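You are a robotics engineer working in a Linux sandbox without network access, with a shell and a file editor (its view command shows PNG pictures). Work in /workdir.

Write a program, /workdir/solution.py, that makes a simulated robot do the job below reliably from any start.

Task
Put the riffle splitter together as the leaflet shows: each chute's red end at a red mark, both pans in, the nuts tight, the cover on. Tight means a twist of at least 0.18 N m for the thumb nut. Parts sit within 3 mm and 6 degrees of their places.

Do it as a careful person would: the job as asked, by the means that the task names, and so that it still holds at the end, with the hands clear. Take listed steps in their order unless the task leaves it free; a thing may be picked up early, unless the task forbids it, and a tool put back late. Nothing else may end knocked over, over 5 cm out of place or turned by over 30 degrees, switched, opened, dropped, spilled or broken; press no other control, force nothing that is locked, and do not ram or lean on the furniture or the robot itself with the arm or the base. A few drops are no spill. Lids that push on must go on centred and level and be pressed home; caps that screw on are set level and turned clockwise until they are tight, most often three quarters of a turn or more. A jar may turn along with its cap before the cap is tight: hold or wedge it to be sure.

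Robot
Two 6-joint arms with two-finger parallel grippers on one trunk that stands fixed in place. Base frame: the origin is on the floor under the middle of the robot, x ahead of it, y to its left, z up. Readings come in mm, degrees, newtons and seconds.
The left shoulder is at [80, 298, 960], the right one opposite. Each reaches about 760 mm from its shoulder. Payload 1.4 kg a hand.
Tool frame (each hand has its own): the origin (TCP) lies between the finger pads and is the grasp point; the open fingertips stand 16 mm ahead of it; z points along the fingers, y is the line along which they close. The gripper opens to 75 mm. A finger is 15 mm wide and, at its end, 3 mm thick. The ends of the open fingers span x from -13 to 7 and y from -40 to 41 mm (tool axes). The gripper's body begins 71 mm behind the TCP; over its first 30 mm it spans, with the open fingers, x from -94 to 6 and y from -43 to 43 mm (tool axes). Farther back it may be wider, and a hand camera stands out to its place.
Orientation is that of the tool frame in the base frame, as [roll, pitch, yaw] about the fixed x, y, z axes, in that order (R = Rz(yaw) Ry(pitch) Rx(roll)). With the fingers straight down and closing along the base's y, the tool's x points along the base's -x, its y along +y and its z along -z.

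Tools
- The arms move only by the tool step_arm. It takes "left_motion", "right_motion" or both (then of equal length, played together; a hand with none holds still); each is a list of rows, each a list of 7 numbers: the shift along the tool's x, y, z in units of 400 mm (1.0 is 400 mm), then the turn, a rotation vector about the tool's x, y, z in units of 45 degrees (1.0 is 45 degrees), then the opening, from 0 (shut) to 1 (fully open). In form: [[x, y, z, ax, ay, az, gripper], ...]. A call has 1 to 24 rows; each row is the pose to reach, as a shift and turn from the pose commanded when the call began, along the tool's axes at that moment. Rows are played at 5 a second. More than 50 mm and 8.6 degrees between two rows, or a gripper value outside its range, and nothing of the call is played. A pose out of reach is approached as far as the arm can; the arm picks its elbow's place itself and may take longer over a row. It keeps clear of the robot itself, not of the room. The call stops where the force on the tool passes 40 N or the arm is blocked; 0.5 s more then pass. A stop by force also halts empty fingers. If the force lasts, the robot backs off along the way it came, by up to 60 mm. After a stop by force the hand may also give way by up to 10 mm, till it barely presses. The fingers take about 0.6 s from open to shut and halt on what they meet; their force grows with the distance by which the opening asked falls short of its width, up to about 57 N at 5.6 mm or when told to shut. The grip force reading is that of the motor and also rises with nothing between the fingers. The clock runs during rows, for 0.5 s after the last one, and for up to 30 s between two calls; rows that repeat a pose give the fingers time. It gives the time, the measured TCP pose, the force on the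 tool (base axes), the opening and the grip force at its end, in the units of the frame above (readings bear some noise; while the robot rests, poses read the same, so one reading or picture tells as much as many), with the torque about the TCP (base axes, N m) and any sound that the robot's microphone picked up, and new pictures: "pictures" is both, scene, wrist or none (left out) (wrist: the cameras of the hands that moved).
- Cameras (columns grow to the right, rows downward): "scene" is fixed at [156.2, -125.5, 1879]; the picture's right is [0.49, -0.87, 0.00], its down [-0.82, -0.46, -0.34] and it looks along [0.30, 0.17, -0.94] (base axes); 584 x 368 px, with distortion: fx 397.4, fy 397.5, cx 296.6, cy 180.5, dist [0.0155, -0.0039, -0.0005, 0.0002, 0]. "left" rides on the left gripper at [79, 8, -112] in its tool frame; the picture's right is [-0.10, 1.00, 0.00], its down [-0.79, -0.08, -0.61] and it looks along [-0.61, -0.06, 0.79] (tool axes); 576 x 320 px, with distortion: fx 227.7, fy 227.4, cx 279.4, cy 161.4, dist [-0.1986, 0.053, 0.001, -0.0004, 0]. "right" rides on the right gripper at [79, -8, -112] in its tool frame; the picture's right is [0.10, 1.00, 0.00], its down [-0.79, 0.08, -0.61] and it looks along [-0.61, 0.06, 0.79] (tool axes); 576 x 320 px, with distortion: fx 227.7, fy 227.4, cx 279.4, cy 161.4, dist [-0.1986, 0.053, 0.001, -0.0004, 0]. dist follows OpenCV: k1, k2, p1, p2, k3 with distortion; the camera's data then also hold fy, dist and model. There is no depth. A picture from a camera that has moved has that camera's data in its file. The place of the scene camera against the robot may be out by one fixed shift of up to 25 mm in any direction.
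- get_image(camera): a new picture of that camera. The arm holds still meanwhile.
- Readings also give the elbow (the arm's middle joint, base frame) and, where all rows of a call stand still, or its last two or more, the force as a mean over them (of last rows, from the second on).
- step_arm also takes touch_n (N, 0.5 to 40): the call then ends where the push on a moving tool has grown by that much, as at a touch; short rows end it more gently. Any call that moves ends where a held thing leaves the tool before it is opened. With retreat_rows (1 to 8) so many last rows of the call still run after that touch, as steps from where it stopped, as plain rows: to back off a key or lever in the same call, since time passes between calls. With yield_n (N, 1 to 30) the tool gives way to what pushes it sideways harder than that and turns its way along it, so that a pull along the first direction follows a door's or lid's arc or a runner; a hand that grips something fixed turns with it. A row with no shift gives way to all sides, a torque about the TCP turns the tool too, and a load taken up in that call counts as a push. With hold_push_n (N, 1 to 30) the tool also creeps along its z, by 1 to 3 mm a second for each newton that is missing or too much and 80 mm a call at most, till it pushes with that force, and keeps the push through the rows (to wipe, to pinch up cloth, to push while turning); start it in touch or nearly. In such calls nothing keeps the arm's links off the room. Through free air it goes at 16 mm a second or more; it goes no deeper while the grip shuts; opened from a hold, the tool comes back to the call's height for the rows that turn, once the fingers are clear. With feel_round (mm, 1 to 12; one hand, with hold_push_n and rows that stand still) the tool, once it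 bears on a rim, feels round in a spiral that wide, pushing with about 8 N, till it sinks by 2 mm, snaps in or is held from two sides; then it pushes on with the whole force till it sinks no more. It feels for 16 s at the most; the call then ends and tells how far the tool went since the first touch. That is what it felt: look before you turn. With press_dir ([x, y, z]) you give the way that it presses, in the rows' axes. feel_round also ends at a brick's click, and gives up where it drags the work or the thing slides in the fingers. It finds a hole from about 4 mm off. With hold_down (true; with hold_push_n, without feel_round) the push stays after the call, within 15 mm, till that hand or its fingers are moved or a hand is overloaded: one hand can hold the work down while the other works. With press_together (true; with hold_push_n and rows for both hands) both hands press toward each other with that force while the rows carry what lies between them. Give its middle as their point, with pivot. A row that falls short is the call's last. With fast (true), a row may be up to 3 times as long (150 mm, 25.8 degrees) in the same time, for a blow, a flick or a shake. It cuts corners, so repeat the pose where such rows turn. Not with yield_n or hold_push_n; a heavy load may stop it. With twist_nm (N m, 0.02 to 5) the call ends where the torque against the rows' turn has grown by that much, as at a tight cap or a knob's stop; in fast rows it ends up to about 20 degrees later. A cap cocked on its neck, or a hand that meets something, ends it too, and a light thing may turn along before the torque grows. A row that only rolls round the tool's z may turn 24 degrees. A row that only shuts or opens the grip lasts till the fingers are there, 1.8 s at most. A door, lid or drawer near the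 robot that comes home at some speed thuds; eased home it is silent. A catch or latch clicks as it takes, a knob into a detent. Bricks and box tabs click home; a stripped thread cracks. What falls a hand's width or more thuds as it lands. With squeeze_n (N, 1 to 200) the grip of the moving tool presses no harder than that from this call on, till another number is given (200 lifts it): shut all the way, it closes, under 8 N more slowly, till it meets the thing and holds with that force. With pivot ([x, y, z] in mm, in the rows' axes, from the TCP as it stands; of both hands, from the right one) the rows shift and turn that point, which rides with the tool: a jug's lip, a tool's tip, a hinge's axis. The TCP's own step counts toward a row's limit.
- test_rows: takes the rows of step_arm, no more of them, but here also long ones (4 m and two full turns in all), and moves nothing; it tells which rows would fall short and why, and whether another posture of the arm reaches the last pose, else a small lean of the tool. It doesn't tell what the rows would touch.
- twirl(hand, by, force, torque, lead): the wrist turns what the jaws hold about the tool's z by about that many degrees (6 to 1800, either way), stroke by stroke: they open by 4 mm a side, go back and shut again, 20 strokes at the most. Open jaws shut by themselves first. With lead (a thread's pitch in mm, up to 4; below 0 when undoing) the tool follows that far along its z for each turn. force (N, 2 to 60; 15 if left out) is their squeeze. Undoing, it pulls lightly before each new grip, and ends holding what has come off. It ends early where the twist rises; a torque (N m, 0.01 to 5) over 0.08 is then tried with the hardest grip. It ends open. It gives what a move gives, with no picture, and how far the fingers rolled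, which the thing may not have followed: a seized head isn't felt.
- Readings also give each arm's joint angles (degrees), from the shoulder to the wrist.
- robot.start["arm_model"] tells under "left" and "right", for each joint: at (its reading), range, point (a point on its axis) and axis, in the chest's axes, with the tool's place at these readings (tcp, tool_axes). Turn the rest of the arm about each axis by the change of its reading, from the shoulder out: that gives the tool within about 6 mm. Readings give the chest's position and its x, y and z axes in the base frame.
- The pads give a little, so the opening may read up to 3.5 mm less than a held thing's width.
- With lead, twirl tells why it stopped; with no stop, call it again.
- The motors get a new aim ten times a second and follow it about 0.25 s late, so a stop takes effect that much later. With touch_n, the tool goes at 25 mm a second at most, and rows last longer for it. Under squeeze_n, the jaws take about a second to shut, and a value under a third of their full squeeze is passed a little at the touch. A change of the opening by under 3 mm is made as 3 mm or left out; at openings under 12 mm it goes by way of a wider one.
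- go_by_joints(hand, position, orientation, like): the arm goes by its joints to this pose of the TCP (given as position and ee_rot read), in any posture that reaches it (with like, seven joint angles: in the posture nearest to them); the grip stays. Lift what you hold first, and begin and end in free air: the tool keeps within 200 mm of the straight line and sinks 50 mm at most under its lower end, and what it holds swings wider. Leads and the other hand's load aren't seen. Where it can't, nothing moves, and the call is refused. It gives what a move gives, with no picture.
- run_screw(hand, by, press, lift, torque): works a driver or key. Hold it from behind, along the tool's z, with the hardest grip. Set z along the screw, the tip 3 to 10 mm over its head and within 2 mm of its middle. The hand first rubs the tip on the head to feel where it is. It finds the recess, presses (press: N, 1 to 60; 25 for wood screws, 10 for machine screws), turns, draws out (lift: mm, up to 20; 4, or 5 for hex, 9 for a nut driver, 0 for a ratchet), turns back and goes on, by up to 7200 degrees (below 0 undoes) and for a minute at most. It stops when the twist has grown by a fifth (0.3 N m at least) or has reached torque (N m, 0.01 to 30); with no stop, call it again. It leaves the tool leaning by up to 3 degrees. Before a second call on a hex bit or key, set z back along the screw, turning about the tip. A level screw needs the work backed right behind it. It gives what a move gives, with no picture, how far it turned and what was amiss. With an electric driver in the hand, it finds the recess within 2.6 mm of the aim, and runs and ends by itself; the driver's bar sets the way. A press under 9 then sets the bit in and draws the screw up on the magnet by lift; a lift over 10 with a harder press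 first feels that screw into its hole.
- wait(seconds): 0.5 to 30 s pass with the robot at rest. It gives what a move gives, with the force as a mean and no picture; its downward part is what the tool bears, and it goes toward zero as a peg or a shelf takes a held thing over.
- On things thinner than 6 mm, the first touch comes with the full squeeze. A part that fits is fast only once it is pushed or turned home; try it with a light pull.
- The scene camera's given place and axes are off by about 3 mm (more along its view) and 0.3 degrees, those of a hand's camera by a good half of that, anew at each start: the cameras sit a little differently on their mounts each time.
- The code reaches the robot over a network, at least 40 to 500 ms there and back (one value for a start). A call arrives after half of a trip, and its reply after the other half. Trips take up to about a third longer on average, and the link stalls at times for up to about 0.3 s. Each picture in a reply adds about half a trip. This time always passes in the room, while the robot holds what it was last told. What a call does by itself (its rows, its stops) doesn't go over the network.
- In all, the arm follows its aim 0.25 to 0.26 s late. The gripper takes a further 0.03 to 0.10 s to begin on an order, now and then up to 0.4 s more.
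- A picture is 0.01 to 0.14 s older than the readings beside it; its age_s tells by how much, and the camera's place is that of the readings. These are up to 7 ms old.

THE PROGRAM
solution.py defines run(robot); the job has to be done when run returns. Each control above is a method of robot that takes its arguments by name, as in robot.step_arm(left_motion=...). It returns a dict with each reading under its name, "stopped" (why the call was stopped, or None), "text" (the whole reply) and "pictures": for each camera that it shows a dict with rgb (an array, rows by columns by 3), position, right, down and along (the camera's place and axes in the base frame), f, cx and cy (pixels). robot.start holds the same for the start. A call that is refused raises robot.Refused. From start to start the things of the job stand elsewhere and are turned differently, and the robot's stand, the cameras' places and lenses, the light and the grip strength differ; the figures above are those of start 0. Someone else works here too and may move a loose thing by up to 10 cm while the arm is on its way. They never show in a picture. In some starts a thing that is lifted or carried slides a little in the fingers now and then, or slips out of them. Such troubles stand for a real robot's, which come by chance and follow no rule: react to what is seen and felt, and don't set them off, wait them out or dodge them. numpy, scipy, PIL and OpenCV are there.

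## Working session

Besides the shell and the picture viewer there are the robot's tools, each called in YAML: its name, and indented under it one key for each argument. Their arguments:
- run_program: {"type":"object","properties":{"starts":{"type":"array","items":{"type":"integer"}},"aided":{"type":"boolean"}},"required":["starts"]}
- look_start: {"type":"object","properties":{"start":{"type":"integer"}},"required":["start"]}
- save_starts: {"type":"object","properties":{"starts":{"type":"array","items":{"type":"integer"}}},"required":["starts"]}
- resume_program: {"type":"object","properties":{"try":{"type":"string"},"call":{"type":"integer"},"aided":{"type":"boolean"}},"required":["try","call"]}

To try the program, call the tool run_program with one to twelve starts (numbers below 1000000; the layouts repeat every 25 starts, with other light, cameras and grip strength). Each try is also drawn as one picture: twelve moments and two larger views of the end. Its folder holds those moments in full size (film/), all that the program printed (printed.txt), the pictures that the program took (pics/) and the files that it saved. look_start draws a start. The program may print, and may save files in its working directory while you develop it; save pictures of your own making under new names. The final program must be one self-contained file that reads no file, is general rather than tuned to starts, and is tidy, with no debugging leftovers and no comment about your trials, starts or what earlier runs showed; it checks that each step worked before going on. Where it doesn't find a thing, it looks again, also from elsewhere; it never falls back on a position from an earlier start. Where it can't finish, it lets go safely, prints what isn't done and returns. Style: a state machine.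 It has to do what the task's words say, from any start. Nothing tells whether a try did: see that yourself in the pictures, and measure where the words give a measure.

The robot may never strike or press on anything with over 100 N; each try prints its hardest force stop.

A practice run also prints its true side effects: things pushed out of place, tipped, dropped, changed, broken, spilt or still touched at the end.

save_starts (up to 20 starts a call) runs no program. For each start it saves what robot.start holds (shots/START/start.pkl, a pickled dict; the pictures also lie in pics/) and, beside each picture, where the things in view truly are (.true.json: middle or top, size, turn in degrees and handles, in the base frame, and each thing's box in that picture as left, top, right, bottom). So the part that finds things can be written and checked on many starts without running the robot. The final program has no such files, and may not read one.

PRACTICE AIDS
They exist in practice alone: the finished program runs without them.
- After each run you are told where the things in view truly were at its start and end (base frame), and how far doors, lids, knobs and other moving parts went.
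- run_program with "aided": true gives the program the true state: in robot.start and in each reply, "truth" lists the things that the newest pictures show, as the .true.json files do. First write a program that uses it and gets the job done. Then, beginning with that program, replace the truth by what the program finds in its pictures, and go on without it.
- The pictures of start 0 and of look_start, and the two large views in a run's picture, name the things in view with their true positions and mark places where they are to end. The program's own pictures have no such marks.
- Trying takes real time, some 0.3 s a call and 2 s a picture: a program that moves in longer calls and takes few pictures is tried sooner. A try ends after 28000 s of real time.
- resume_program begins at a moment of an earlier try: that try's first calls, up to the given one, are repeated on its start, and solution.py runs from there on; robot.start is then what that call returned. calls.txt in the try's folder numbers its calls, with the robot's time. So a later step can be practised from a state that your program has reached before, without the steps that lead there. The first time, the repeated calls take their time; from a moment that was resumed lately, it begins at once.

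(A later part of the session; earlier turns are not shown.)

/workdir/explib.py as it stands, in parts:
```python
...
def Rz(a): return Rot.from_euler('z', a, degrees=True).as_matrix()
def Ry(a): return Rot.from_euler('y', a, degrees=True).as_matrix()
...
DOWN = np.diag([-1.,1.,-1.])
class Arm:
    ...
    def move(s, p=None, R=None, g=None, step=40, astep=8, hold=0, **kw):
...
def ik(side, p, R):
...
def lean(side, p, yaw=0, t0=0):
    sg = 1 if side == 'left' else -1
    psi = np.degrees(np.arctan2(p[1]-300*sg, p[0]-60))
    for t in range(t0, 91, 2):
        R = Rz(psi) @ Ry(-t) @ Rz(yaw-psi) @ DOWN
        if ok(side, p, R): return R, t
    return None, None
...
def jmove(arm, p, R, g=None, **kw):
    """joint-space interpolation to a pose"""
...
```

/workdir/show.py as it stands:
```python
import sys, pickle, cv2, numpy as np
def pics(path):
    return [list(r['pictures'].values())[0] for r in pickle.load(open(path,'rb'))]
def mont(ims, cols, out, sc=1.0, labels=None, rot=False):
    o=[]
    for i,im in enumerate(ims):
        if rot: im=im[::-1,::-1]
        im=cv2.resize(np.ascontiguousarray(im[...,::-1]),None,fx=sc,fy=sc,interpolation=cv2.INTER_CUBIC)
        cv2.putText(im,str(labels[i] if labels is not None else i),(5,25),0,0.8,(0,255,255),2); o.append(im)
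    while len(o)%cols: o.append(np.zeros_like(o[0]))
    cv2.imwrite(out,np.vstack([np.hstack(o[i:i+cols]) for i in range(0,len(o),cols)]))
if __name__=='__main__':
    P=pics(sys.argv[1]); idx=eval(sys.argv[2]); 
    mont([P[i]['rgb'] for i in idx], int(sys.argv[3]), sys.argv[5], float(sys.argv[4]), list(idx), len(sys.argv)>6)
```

```bash
cd /workdir; ls runs; head -62 runs/006_start0/printed.txt
```

```text
003_start20
004_start0
005_start0
006_start0
006_start1
006_start2
start 1.1 q [  6.31   0.26 105.11  74.7   89.69   5.91] e [ 0.04  0.   -0.   -0.   -0.    0.04] tau [-0.16  0.03  0.16  0.13  0.1  -0.02]
go 3.3 q [16.83 23.93 88.62 38.14 89.46 16.76] e [ 0.05  1.17 -0.81 -1.03 -0.43  0.38] tau [ 0.03  0.78  2.28  1.72  0.03 -0.16]
wait 4.9 q [16.83 23.97 88.52 38.2  89.46 16.77] e [ 0.05  1.13 -0.71 -1.1  -0.44  0.37] tau [ 0.41  0.94  2.5   1.85 -0.1  -0.12]
wait 6.5 q [16.85 23.99 88.47 38.23 89.52 16.87] e [ 0.03  1.11 -0.66 -1.13 -0.5   0.27] tau [-0.02  0.94  2.41  1.78  0.08 -0.17]
ramp 0.25 7.3 q [16.86 24.01 88.49 37.95 89.44 16.93] e [ 0.27  1.35 -0.93 -0.6  -0.16  0.46] tau [-0.25  0.89  2.35  1.72  0.12 -0.14]
ramp 0.50 8.1 q [17.01 24.69 87.74 38.01 89.47 16.98] e [ 0.36  0.92 -0.43 -0.41  0.06  0.66] tau [-0.17  1.3   2.81  1.9   0.09 -0.2 ]
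ramp 0.75 8.9 q [17.17 24.7  87.73 38.02 89.54 17.12] e [ 0.46  1.16 -0.67 -0.17  0.23  0.77] tau [-0.62  0.55  2.04  1.59  0.26 -0.21]
ramp 1.00 9.7 q [17.56 25.08 87.49 38.12 89.6  17.59] e [ 0.32  1.03 -0.68 -0.02  0.43  0.55] tau [ 0.06  1.35  2.96  2.   -0.   -0.21]
ramp 1.25 10.6 q [17.73 25.06 87.58 38.04 89.69 17.74] e [ 0.39  1.29 -1.02  0.31  0.59  0.64] tau [ 0.12  1.19  2.55  1.74 -0.07 -0.12]
ramp 1.50 11.4 q [18.05 25.8  86.78 38.39 90.06 18.05] e [ 0.33  0.81 -0.47  0.21  0.46  0.59] tau [-0.29  0.75  2.45  1.82  0.13 -0.19]
ramp 1.75 12.2 q [18.23 25.75 86.83 38.49 90.12 18.23] e [ 0.4   1.11 -0.77  0.37  0.65  0.66] tau [-0.4   0.55  1.94  1.47  0.14 -0.2 ]
ramp 2.00 13.0 q [18.57 26.14 86.61 38.59 90.51 18.56] e [ 0.31  0.96 -0.8   0.51  0.52  0.58] tau [ 0.04  0.79  2.6   1.93 -0.02 -0.22]
ramp 2.25 13.8 q [18.65 26.17 86.58 38.6  90.55 18.63] e [ 0.48  1.19 -1.02  0.75  0.73  0.76] tau [-0.09  0.94  2.33  1.65 -0.   -0.14]
ramp 2.50 14.6 q [19.07 26.36 86.45 38.82 90.92 18.95] e [ 0.3   1.25 -1.14  0.78  0.6   0.69] tau [-0.47  0.64  2.13  1.61  0.14 -0.2 ]
ramp 2.75 15.4 q [19.23 26.57 86.35 38.97 91.17 19.21] e [ 0.4   1.28 -1.29  0.89  0.61  0.68] tau [-0.16  0.91  2.59  1.9   0.08 -0.19]
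ramp 3.00 16.2 q [19.47 26.97 85.89 39.29 91.36 19.38] e [ 0.4   1.14 -1.08  0.82  0.67  0.76] tau [-0.27  0.83  2.57  1.9   0.12 -0.25]
ramp 2.75 17.0 q [19.47 27.11 85.57 39.59 91.46 19.48] e [ 0.16  0.74 -0.51  0.26  0.31  0.41] tau [ 0.21  1.1   2.61  1.82 -0.06 -0.14]
ramp 2.50 17.8 q [19.37 27.14 85.22 39.78 91.4  19.46] e [ 0.01  0.47  0.08 -0.18  0.12  0.18] tau [-0.06  1.18  2.86  2.02 -0.02 -0.15]
ramp 2.25 18.7 q [19.22 27.14 85.23 39.78 91.38 19.42] e [-0.09  0.22  0.33 -0.43 -0.1  -0.03] tau [-0.   -0.45  0.07  0.31 -0.01  0.01]
ramp 2.00 19.5 q [19.18 27.14 85.23 39.78 91.36 19.38] e [-0.3  -0.03  0.58 -0.68 -0.33 -0.24] tau [-0.09 -0.32  0.18  0.37  0.05 -0.01]
ramp 1.75 20.3 q [18.89 27.05 85.35 39.52 91.34 19.35] e [-0.26 -0.2   0.71 -0.67 -0.56 -0.47] tau [ 0.14 -0.79 -1.14 -0.63 -0.03  0.09]
ramp 1.50 21.1 q [18.71 27.08 85.59 39.31 91.13 19.21] e [-0.33 -0.48  0.71 -0.7  -0.6  -0.57] tau [ 0.   -0.93 -1.95 -1.3  -0.    0.17]
ramp 1.25 21.9 q [18.44 27.   85.75 39.1  90.94 18.96] e [-0.31 -0.65  0.8  -0.74 -0.66 -0.57] tau [ 0.03 -0.09 -0.76 -0.65  0.01  0.13]
ramp 1.00 22.9 q [18.24 27.   86.41 38.72 90.7  18.75] e [-0.37 -0.9   0.4  -0.62 -0.68 -0.61] tau [ 0.63 -0.52 -1.64 -1.22 -0.19  0.2 ]
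ramp 0.75 23.8 q [17.98 26.93 86.57 38.59 90.48 18.51] e [-0.35 -1.07  0.48 -0.74 -0.7  -0.62] tau [ 0.47  0.16 -0.49 -0.5  -0.15  0.12]
ramp 0.50 24.6 q [17.48 26.98 86.46 38.52 90.01 18.34] e [-0.1  -1.38  0.84 -0.92 -0.48 -0.7 ] tau [-0.21 -0.56 -1.85 -1.38  0.07  0.15]
ramp 0.25 25.4 q [17.47 26.96 86.55 38.37 89.94 18.13] e [-0.34 -1.6   1.01 -1.01 -0.66 -0.74] tau [-0.09 -0.54 -1.96 -1.49  0.05  0.16]
ramp 0.00 26.2 q [17.15 26.71 87.43 37.7  89.69 17.85] e [-0.27 -1.61  0.38 -0.6  -0.67 -0.71] tau [ 0.22 -0.55 -2.18 -1.68 -0.05  0.2 ]
ramp -0.25 27.0 q [16.97 26.5  87.43 37.7  89.58 17.66] e [-0.34 -1.64  0.63 -0.85 -0.8  -0.77] tau [-0.08 -0.72 -2.39 -1.78  0.08  0.18]
ramp -0.50 27.8 q [16.62 26.46 87.41 37.67 89.13 17.36] e [-0.25 -1.85  0.9  -1.07 -0.6  -0.72] tau [ 0.24 -0.34 -1.97 -1.58 -0.05  0.18]
ramp -0.75 28.6 q [16.64 25.92 87.74 37.19 89.19 17.17] e [-0.51 -1.57  0.82 -0.84 -0.92 -0.78] tau [ 0.19 -0.52 -2.18 -1.66 -0.05  0.19]
ramp -1.00 29.4 q [16.21 25.69 87.89 37.07 88.63 16.78] e [-0.33 -1.58  0.92 -0.97 -0.6  -0.64] tau [ 0.06 -0.45 -2.05 -1.57 -0.01  0.17]
ramp -1.25 30.2 q [16.01 25.55 88.03 36.83 88.45 16.67] e [-0.38 -1.69  1.03 -0.98 -0.67 -0.78] tau [ 0.21 -0.71 -2.31 -1.7  -0.07  0.16]
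ramp -1.50 31.0 q [15.68 25.2  88.41 36.55 88.19 16.43] e [-0.3  -1.59  0.89 -0.95 -0.67 -0.79] tau [ 0.18 -0.66 -2.27 -1.66 -0.05  0.2 ]
ramp -1.75 31.9 q [15.49 25.15 88.49 36.47 87.91 16.27] e [-0.36 -1.8   1.07 -1.12 -0.63 -0.88] tau [ 0.14 -0.57 -2.36 -1.79 -0.02  0.15]
ramp -2.00 32.6 q [15.25 24.48 89.29 35.86 87.63 15.64] e [-0.37 -1.38  0.52 -0.76 -0.6  -0.5 ] tau [ 0.55 -0.34 -2.31 -1.87 -0.18  0.21]
ramp -2.25 33.5 q [15.   24.42 89.34 35.61 87.53 15.29] e [-0.37 -1.56  0.72 -0.76 -0.75 -0.4 ] tau [ 0.16 -0.39 -2.17 -1.69  0.01  0.12]
ramp -2.50 34.3 q [14.72 24.25 89.4  35.55 87.17 15.13] e [-0.34 -1.64  0.91 -0.95 -0.65 -0.49] tau [ 0.46 -0.53 -2.06 -1.54 -0.09  0.16]
ramp -2.75 35.1 q [14.38 23.93 89.65 35.39 86.9  14.89] e [-0.25 -1.57  0.9  -1.04 -0.63 -0.5 ] tau [ 0.2  -0.77 -2.48 -1.8  -0.03  0.2 ]
ramp -3.00 35.9 q [14.12 23.87 89.86 35.08 86.56 14.74] e [-0.24 -1.77  0.95 -0.97 -0.53 -0.6 ] tau [ 0.22 -0.57 -2.21 -1.65 -0.08  0.14]
ramp -2.50 36.7 q [14.18 23.9  89.85 35.03 86.39 14.62] e [ 0.2  -1.3   0.46 -0.43  0.14  0.02] tau [-0.11 -0.67 -2.22 -1.61  0.05  0.08]
ramp -2.00 37.5 q [14.42 23.93 89.82 35.05 86.56 14.74] e [ 0.46 -0.82 -0.02  0.05  0.47  0.4 ] tau [ 0.32 -0.1  -0.63 -0.51 -0.1  -0.01]
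ramp -1.50 38.3 q [15.12 23.93 89.82 35.09 87.01 15.17] e [ 0.25 -0.32 -0.51  0.52  0.51  0.47] tau [-0.11  0.4   0.23  0.02  0.02 -0.12]
ramp -1.00 39.1 q [15.67 24.   89.68 35.65 87.57 15.53] e [ 0.21  0.11 -0.87  0.45  0.46  0.61] tau [ 0.05  1.14  1.89  1.08 -0.01 -0.15]
ramp -0.50 39.9 q [16.11 24.   89.24 36.03 88.01 15.89] e [ 0.27  0.61 -0.94  0.57  0.51  0.75] tau [ 0.08  0.84  2.03  1.37 -0.03 -0.16]
ramp 0.00 40.8 q [16.49 24.04 89.06 36.35 88.2  16.33] e [ 0.39  1.07 -1.25  0.75  0.82  0.81] tau [-0.01  0.63  2.33  1.75 -0.01 -0.14]
jump 2.00 41.8 q [18.67 25.85 87.38 38.09 90.46 18.65] e [ 0.21  1.26 -1.57  1.02  0.56  0.49] tau [ 0.29  1.    2.39  1.64 -0.1  -0.15]
jump -2.00 42.8 q [14.79 24.27 89.44 35.72 87.8  15.82] e [ 0.09 -1.17  0.36 -0.62 -0.77 -0.68] tau [-0.29 -0.44 -2.12 -1.63  0.14  0.13]
jump 2.00 43.8 q [18.86 25.94 86.91 38.37 90.29 18.27] e [ 0.02  1.17 -1.1   0.73  0.73  0.87] tau [ 0.2   0.8   2.35  1.72 -0.07 -0.13]
jump 2.20 44.8 q [19.02 26.24 86.53 38.86 90.8  18.73] e [ 0.06  1.07 -0.93  0.44  0.42  0.61] tau [ 0.33  1.09  2.49  1.69 -0.11 -0.15]
jump 2.40 45.8 q [19.12 26.26 86.53 38.85 90.95 18.99] e [ 0.16  1.25 -1.12  0.65  0.48  0.54] tau [-0.1   0.64  2.26  1.75  0.02 -0.18]
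jump -1.00 46.9 q [15.94 25.54 88.6  36.82 88.97 16.84] e [-0.06 -1.43  0.21 -0.72 -0.94 -0.7 ] tau [-0.02 -0.27 -1.88 -1.52  0.07  0.13]
jump 3.00 47.9 q [20.   26.64 86.03 39.16 91.47 19.52] e [-0.12  1.47 -1.22  0.94  0.56  0.62] tau [-0.09  0.37  1.81  1.44  0.03 -0.16]
jump 0.00 48.9 q [16.94 26.38 87.61 37.91 89.79 17.67] e [-0.06 -1.28  0.2  -0.81 -0.76 -0.53] tau [-0.21 -0.39 -2.02 -1.6   0.09  0.15]
dither 52.1 q [16.82 25.77 88.07 37.2  89.12 17.18] e [ 0.06 -0.66 -0.27 -0.1  -0.1  -0.04] tau [ 0.06  0.33  0.11 -0.03  0.01  0.04]
dither 55.3 q [16.89 25.69 87.79 37.24 89.05 17.03] e [-0.01 -0.59  0.01 -0.14 -0.03  0.11] tau [ 0.16 -0.16 -0.54 -0.42 -0.05  0.04]
dither 58.5 q [16.96 25.66 87.78 37.19 89.17 17.16] e [-0.08 -0.55  0.03 -0.09 -0.14 -0.02] tau [-0.28 -0.12 -1.13 -0.95  0.11  0.03]
dither 61.8 q [16.86 25.35 88.   37.16 89.   16.96] e [ 0.02 -0.24 -0.19 -0.06  0.03  0.17] tau [ 0.23  0.51  1.15  0.74 -0.07 -0.  ]
go 63.6 q [  8.19  17.12 108.17  45.23  89.49   8.38] e [-0.46 -1.84  1.33 -0.01  0.31 -0.63] tau [-0.03 -0.17 -1.58 -1.3  -0.05  0.09]
wait 65.2 q [  8.18  17.12 108.17  45.23  89.47   8.27] e [-0.45 -1.84  1.33 -0.01  0.33 -0.52] tau [ 0.3   0.03 -1.52 -1.4  -0.23  0.19]
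wait 66.8 q [  8.16  17.1  108.2   45.22  89.48   8.35] e [-0.43 -1.82  1.29  0.    0.32 -0.6 ] tau [ 0.16 -0.51 -1.87 -1.37 -0.18  0.16]
ramp 0.25 67.6 q [  8.26  17.14 108.17  45.34  89.67   8.35] e [-0.29 -1.6   1.07  0.13  0.38 -0.36] tau [ 0.15  0.08 -0.86 -0.85 -0.09  0.01]
```

```bash
cd /workdir; cat > ba0.py <<'EOF'
from show import *
from explib import *
from scipy.optimize import least_squares
np.set_printoptions(precision=2, suppress=True, linewidth=200)
P=pics('runs/005_start0/log.pkl')
def proj(pic,R,c,X):
    d=(X-c)@R; x=d[:,0]/d[:,2]; y=d[:,1]/d[:,2]; r2=x*x+y*y; k=pic['dist']; s=1+k[0]*r2+k[1]*r2*r2
    return np.c_[pic['f']*(x*s+2*k[2]*x*y+k[3]*(r2+2*x*x))+pic['cx'], pic['fy']*(y*s+k[2]*(r2+2*y*y)+2*k[3]*x*y)+pic['cy']]
def unc(pt,x0,y0,sc,oy=0):
    u=(pt[0]+.5)/sc-.5+x0; v=(pt[1]-oy+.5)/sc-.5+y0
    return [575-u,319-v]
names=dict(zb=4,sy=125,sz=131,shz=111,shx=20,shy=142,wx=36,wyo=92,wyi=86,wz=111,rx=30,rz=86,p=17,bx=98,by=88,bz=10,bxi=35,fz=62,fx=30,dz=84,dx=27)
keys=list(names)
def pts(g):
    D={'bNL':(-100,142,g.zb),'bNR':(-100,-142,g.zb),'sLt':(0,g.sy,g.sz),'sLb':(0,g.sy,g.shz),'sRt':(0,-g.sy,g.sz),'sRb':(0,-g.sy,g.shz),
    'shNL':(-g.shx,g.shy,g.shz),'shNR':(-g.shx,-g.shy,g.shz),'shFR':(g.shx,-g.shy,g.shz),
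    'wNLo':(-g.wx,g.wyo,g.wz),'wNLi':(-g.wx,g.wyi,g.wz),'wNRo':(-g.wx,-g.wyo,g.wz),'wNRi':(-g.wx,-g.wyi,g.wz),'wFRo':(g.wx,-g.wyo,g.wz),'wFRi':(g.wx,-g.wyi,g.wz),'wFLo':(g.wx,g.wyo,g.wz),'wFLi':(g.wx,g.wyi,g.wz),
    'bayL':(-g.bx,g.by,g.bz),'bayR':(-g.bx,-g.by,g.bz),'fL':(-g.fx,g.wyi,g.fz),'fR':(-g.fx,-g.wyi,g.fz)}
    for i in range(5):
        D['n%d'%i]=(-g.rx,g.p*(3.5-2*i),g.rz); D['f%d'%i]=(g.rx,g.p*(4.5-2*i),g.rz)
    for i in range(9): D['d%d'%i]=(g.dx,g.p*(4-i),g.dz)
    return D
obs={11:({'bNL':(280,1497),'bNR':(1478,1552),'sLt':(290,797),'sLb':(318,866),'sRt':(1590,915),'sRb':(1554,970),'shNL':(230,915),'shNR':(1620,1025),'wNLo':(428,1003),'wNLi':(450,1006),'wNRi':(1425,1078),'wNRo':(1447,1080),'wFRi':(1355,860),'wFRo':(1372,860),
 'n0':(610,1087),'n1':(799,1104),'n2':(988,1119),'n3':(1171,1130),'n4':(1342,1137),'f1':(750,870),'f2':(911,884),'f3':(1066,898),'bayL':(478,1512),'bayR':(1305,1547),'fL':(520,1140),'fR':(1322,1192),'d2':(785,892),'d3':(866,898),'d4':(947,905),'d5':(1027,910),'d6':(1102,915),'d7':(1178,920)},80,130,4.5,720),
14:({'sLt':(150,95),'sLb':(183,172),'sRt':(1716,282),'sRb':(1663,336),'shNL':(58,238),'shNR':(1750,403),'shFR':(1680,272),'wNLo':(300,372),'wNLi':(333,378),'wNRi':(1540,482),'wNRo':(1563,482),'wFRi':(1437,205),'wFRo':(1455,205),'wFLo':(447,82),'wFLi':(472,85),
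 'n0':(536,478),'n1':(773,510),'n2':(1012,532),'n3':(1232,541),'n4':(1430,541),'f0':(530,174),'f1':(720,201),'f2':(913,223),'f3':(1100,244),'f4':(1276,259),'fL':(420,518),'fR':(1392,597),'d0':(575,198),'d1':(668,210),'d2':(763,222),'d3':(858,234),'d4':(953,244),'d5':(1048,255),'d6':(1138,264),'d7':(1228,272),'d8':(1313,278)},80,160,4.5,0)}
class G: pass
def cams(x,j,i):
    pic=P[i]; R=np.array([pic['right'],pic['down'],pic['along']]).T; F=Rz(-2)
    return Rot.from_rotvec(x[j*6:j*6+3],degrees=True).as_matrix()@F.T@R, F.T@(pic['position']-[513,34,740])+x[j*6+3:j*6+6]
def res(x):
    g=G(); g.__dict__.update(zip(keys,x[12:])); D=pts(g); r=[]
    for j,(i,(o,x0,y0,sc,oy)) in enumerate(obs.items()):
        R,c=cams(x,j,i)
        r.append((proj(P[i],R,c,np.array([D[k] for k in o],float))-np.array([unc(v,x0,y0,sc,oy) for v in o.values()])).ravel())
    r.append((x[12:]-np.array(list(names.values())))*0.02); r.append([g.sz-130])
    return np.concatenate(r)
s=least_squares(res,np.r_[np.zeros(12),list(names.values())],loss='soft_l1')
print(s.x[:12]); print(dict(zip(keys,np.round(s.x[12:],1).tolist()))); print(np.sqrt(np.mean(s.fun**2)))
EOF
python3 ba0.py
```

```text
[-1.8   2.58  3.86  1.43  0.42  2.37 -2.29  2.63  3.84  2.82  2.81  1.98]
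{'zb': 4.8, 'sy': 128.8, 'sz': 130.0, 'shz': 112.6, 'shx': 15.0, 'shy': 141.6, 'wx': 28.8, 'wyo': 94.2, 'wyi': 89.6, 'wz': 112.0, 'rx': 29.1, 'rz': 90.1, 'p': 18.2, 'bx': 97.1, 'by': 94.2, 'bz': 9.8, 'bxi': 35.0, 'fz': 60.2, 'fx': 28.0, 'dz': 87.3, 'dx': 27.2}
0.33682584284345507
```

```bash
cd /workdir; cat > solution.py <<'EOF'
import sys, os
sys.path.insert(0, '/workdir')
from explib import *
np.set_printoptions(precision=2, suppress=True, linewidth=200)
def run(robot):
    L = Arm(robot, 'left'); Rr = Arm(robot, 'right'); log = []
    def rec(A, rep):
        rep['side'] = A.side; rep['qc'] = ik(A.side, A.cp, A.cR); log.append(rep)
    for A, y in ((L, 1), (Rr, -1)):
        R, t = lean(A.side, [450, y*250, 1080], 0, 60)
        jmove(A, np.array([450., y*250, 1080]), R)
        for g in (1, .75, .5, .25, 0, 1):
            rec(A, A.move(g=g, hold=4, pictures='wrist'))
    # the hands look at each other
    for pl, yl, pr, yr in (([330,130,960], -90, [330,-130,960], 0), ([330,130,960], -90, [330,-130,960], 90), ([330,130,960], -90, [330,-130,960], -45), ([330,130,960], -90, [330,-130,960], 45), ([330,130,960], -90, [330,-130,960], -80)):
        jmove(Rr, np.array(pr, float), Rz(yr) @ DOWN)
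        rec(L, jmove(L, np.array(pl, float) + [0,-20,0], Rz(yl) @ Ry(-40) @ DOWN, pictures='both'))
    rec(L, Rr.move(g=0, hold=4)); log[-1]['pictures'] = robot.get_image(camera='left')['pictures']
    jmove(Rr, np.array([330,-130,960.]), DOWN)
    rec(L, Rr.move(g=0, hold=1)); log[-1]['pictures'] = robot.get_image(camera='left')['pictures']
    pickle.dump(log, open('log.pkl', 'wb'))
EOF
python3 -c "
from explib import *
print(ik('left',[330,110,960],Rz(-90)@Ry(-40)@DOWN))
for y in (0,90,-45,45,-80): print(ik('right',[330,-130,960],Rz(y)@DOWN))
print(lean('left',[450,250,1080],0,60))
"
```

```text
[ 23.39480619   0.31470326 112.1369566   49.12146148  53.84693435
 -60.5439898 ]
[28.43117082 18.78439559 87.16630281 74.0493016  90.         28.43117082]
[ 38.40008302  15.97214258  90.8585245   73.16933291  90.
 -51.59991698]
[24.76136786 13.11889869 94.46305309 72.41804822 90.         69.76136786]
[ 33.73889924  19.92807363  85.62565677  74.4462696   90.
 -11.26110076]
[ 24.523984     7.36683229 101.28831363  71.34485407  90.
 104.523984  ]
(array([[-0.50808538,  0.06306598,  0.85899472],
       [-0.06306598,  0.99191462, -0.11012753],
       [-0.85899472, -0.11012753, -0.5       ]]), 60)
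```

run_program:
  starts: [0]

```text
start 0: the program ran to its end; ended at 62 s after 29 calls; force stops 0; side effects: none; picture: runs/007_start0/film.png
truly, at the start (base frame, mm): splitter frame middle [513.0, 34.0, 805.0], turned -92.0 degrees; chute middle [364.0, 160.0, 765.0], turned 175.0 degrees; chute middle [380.0, 222.0, 765.0], turned 85.0 degrees; chute middle [379.0, 289.0, 765.0], turned 72.0 degrees; chute middle [384.0, 345.0, 765.0], turned -109.0 degrees; chute middle [411.0, 417.0, 765.0], turned 94.0 degrees; chute middle [481.0, 234.0, 765.0], turned -176.0 degrees; chute middle [478.0, 283.0, 765.0], turned 90.0 degrees; chute middle [454.0, 326.0, 765.0], turned -119.0 degrees; chute middle [475.0, 378.0, 765.0], turned -83.0 degrees; chute middle [457.0, 470.0, 765.0], turned 115.0 degrees; catch pan middle [551.0, 309.0, 761.0], turned -91.0 degrees; catch pan middle [698.0, 376.0, 761.0], turned -119.0 degrees; hopper middle [422.0, -292.0, 763.0], turned 91.0 degrees; dust cover middle [564.0, -236.0, 756.0], turned -91.0 degrees; thumb nut middle [672.0, -215.0, 748.0], turned 116.0 degrees
truly, at the end (base frame, mm): splitter frame middle [513.0, 34.0, 805.0], turned -92.0 degrees; chute middle [364.0, 160.0, 765.0], turned 175.0 degrees; chute middle [380.0, 222.0, 765.0], turned 85.0 degrees; chute middle [379.0, 289.0, 765.0], turned 72.0 degrees; chute middle [384.0, 345.0, 765.0], turned -109.0 degrees; chute middle [411.0, 417.0, 765.0], turned 94.0 degrees; chute middle [481.0, 234.0, 765.0], turned -176.0 degrees; chute middle [478.0, 283.0, 765.0], turned 90.0 degrees; chute middle [454.0, 326.0, 765.0], turned -119.0 degrees; chute middle [475.0, 378.0, 765.0], turned -83.0 degrees; chute middle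 [457.0, 470.0, 765.0], turned 115.0 degrees; catch pan middle [551.0, 309.0, 761.0], turned -91.0 degrees; catch pan middle [698.0, 376.0, 761.0], turned -119.0 degrees; hopper middle [422.0, -292.0, 763.0], turned 91.0 degrees; dust cover middle [564.0, -236.0, 756.0], turned -91.0 degrees; thumb nut middle [672.0, -215.0, 748.0], turned 116.0 degrees
```

```bash
cd /workdir; python3 -c "
from show import *
log=pickle.load(open('runs/007_start0/log.pkl','rb'))
g=lambda im:(255*(im/255.)**0.6).astype(np.uint8)
mont([g(list(r['pictures'].values())[0]['rgb']) for r in log[:12]],3,'tmp/a.png',1,[r[r['side']+'_width'] for r in log[:12]])
mont([g(r['pictures']['left']['rgb']) for r in log[12:]]+[g(log[13]['pictures']['right']['rgb'])] if 'right' in log[13]['pictures'] else [g(r['pictures']['left']['rgb']) for r in log[12:]],3,'tmp/b.png',1,rot=True)
print([list(r['pictures']) for r in log])
"
```

```text
[['left'], ['left'], ['left'], ['left'], ['left'], ['left'], ['right'], ['right'], ['right'], ['right'], ['right'], ['right'], ['scene', 'left'], ['scene', 'left'], ['scene', 'left'], ['scene', 'left'], ['scene', 'left'], ['left'], ['left']]
```

View /workdir/tmp/a.png

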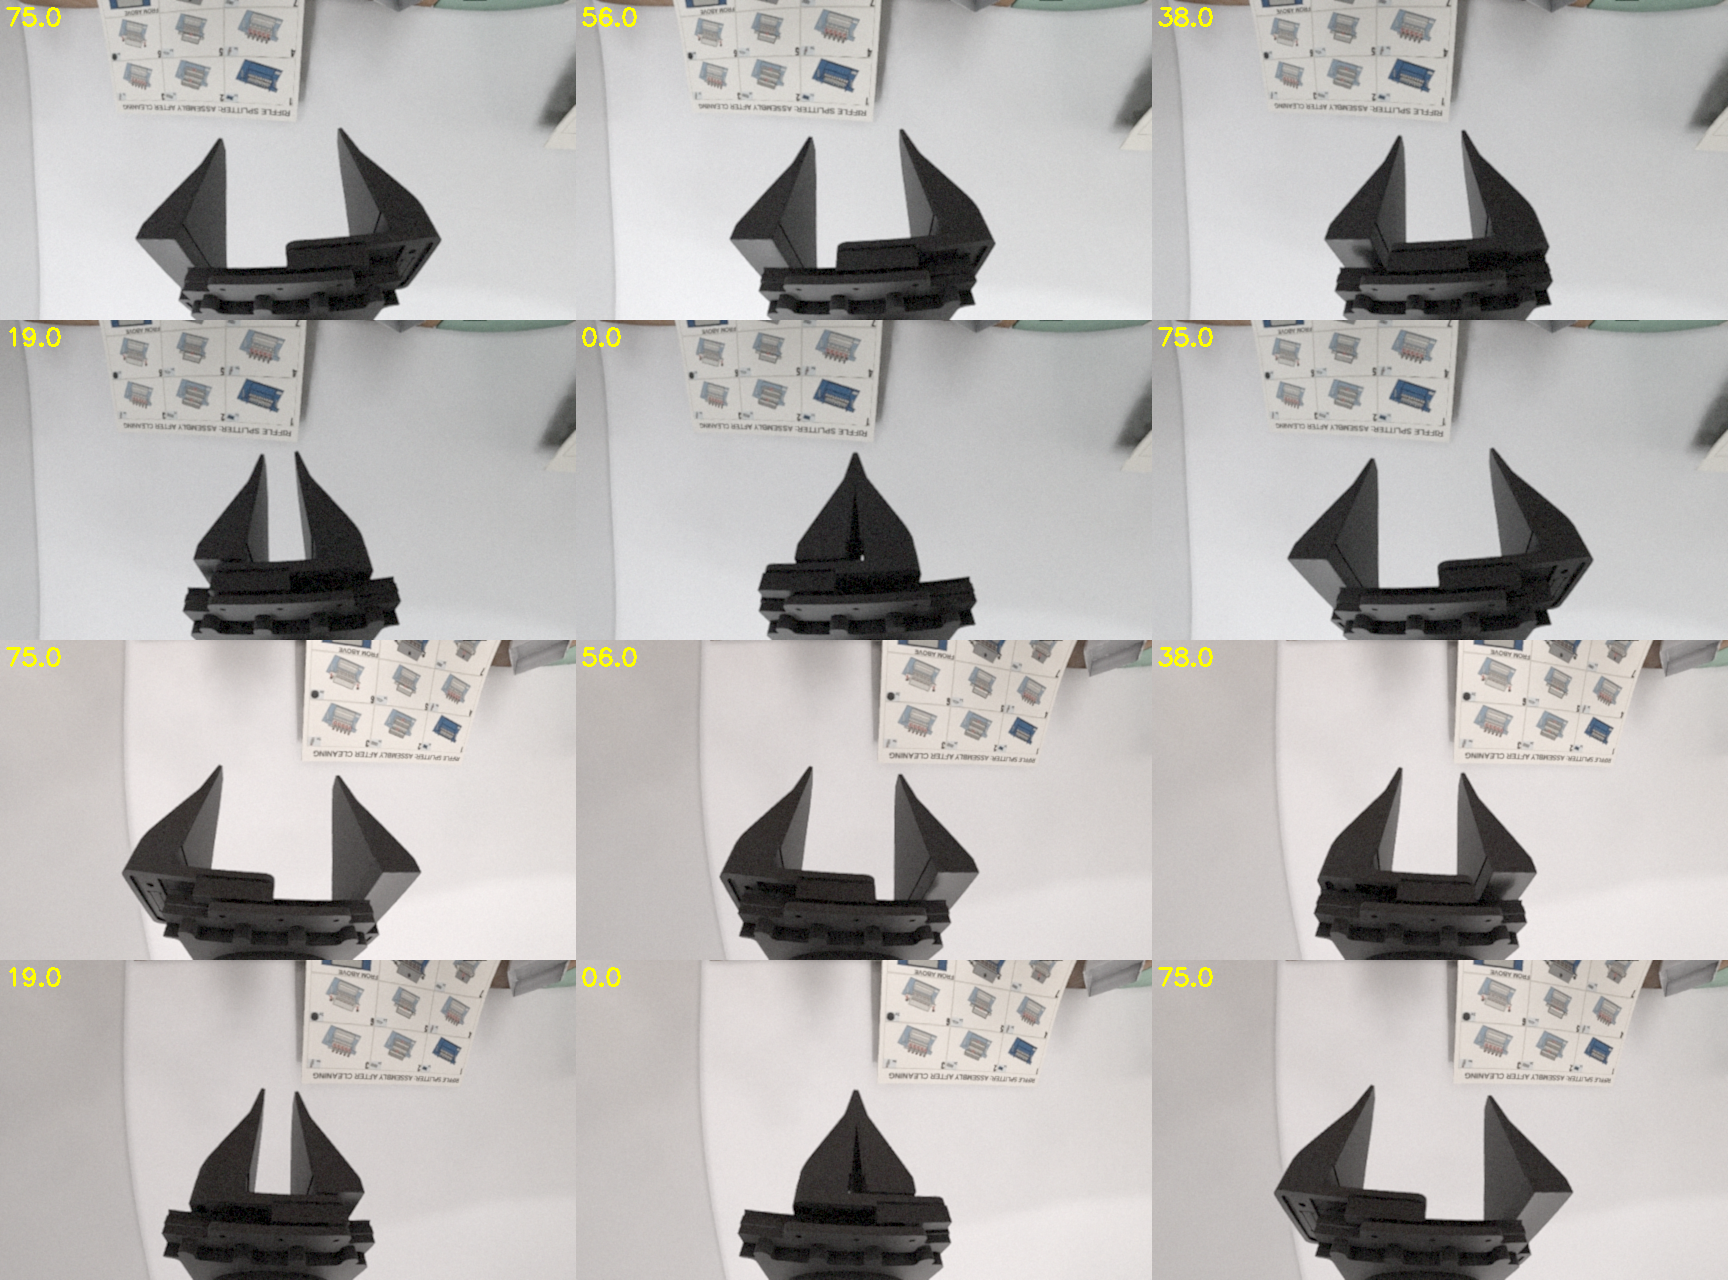

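View /workdir/tmp/b.png

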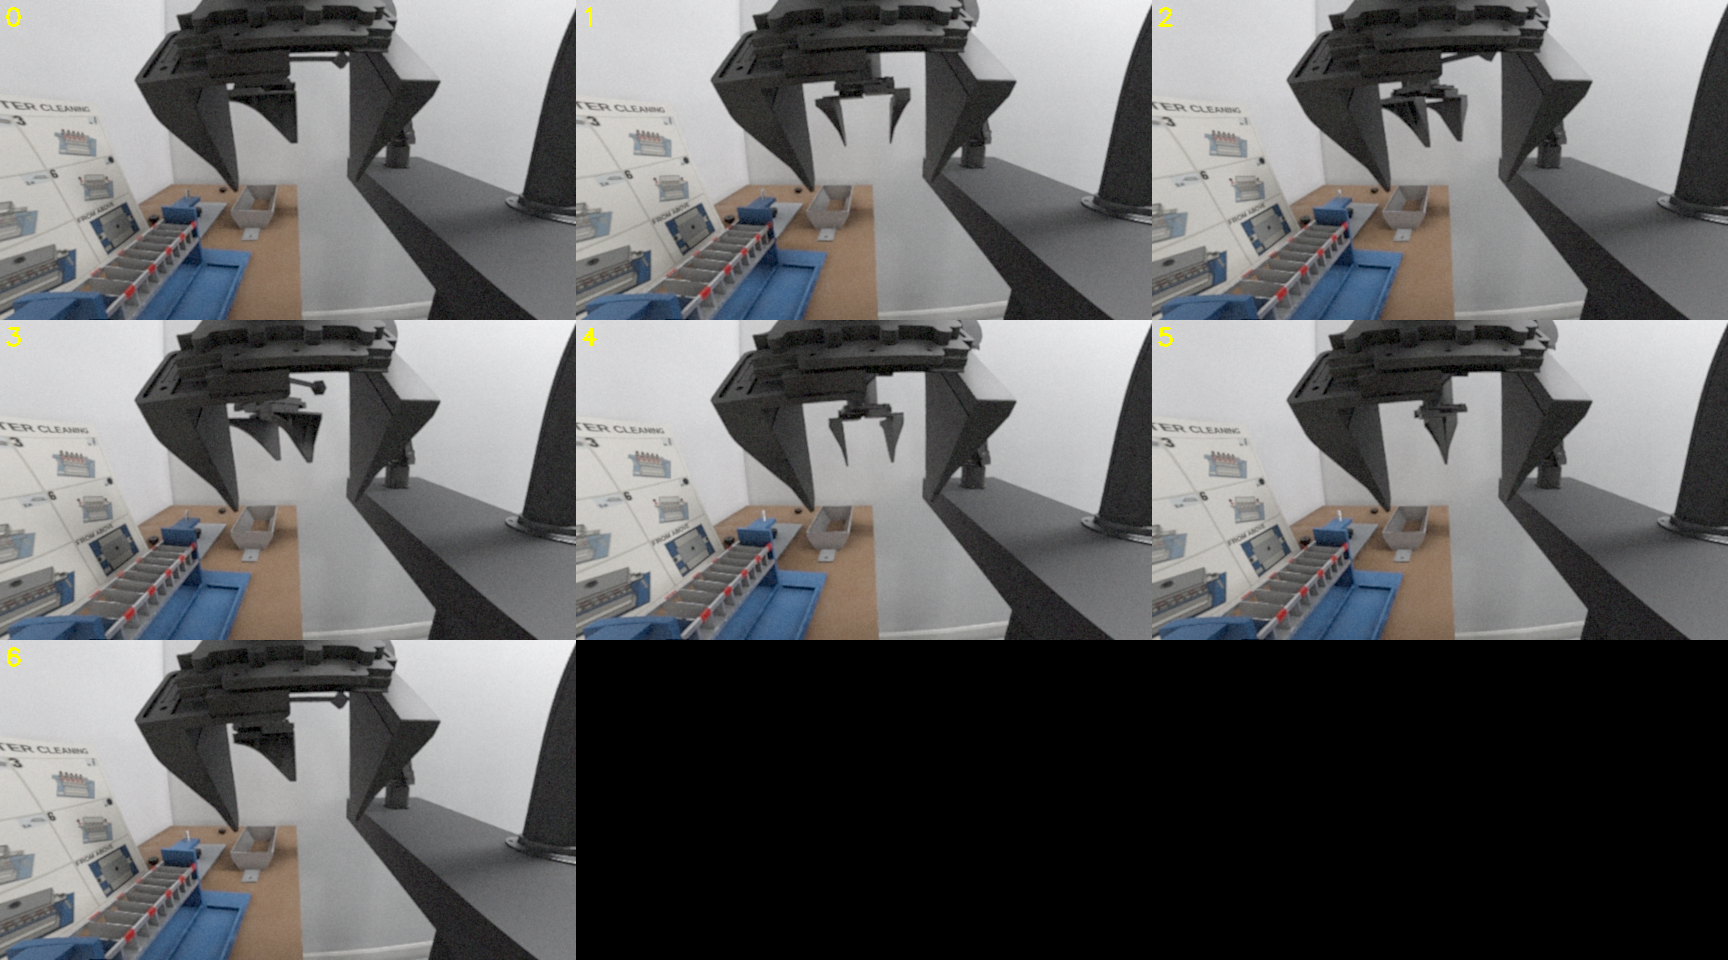

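```bash
cd /workdir; python3 -c "
from show import *
log=pickle.load(open('runs/007_start0/log.pkl','rb'))
g=lambda im:(255*(im/255.)**0.55).astype(np.uint8)
def crop(i,x0,y0,x1,y1,sc,c='left'):
    im=g(log[i]['pictures'][c]['rgb'])[::-1,::-1][y0:y1,x0:x1]
    return cv2.resize(np.ascontiguousarray(im[...,::-1]),None,fx=sc,fy=sc,interpolation=cv2.INTER_CUBIC)
a=[crop(i,215,45,365,155,6) for i in (18,13,17,15)]
cv2.imwrite('tmp/a.png',np.vstack([np.hstack(a[:2]),np.hstack(a[2:])]))
im=cv2.imread('shots/20/pics/000_scene.png')[0:150,300:550]
cv2.imwrite('tmp/b.png',cv2.resize(g(im),None,fx=6,fy=6,interpolation=cv2.INTER_CUBIC))
"
```

```text
(no output)
```

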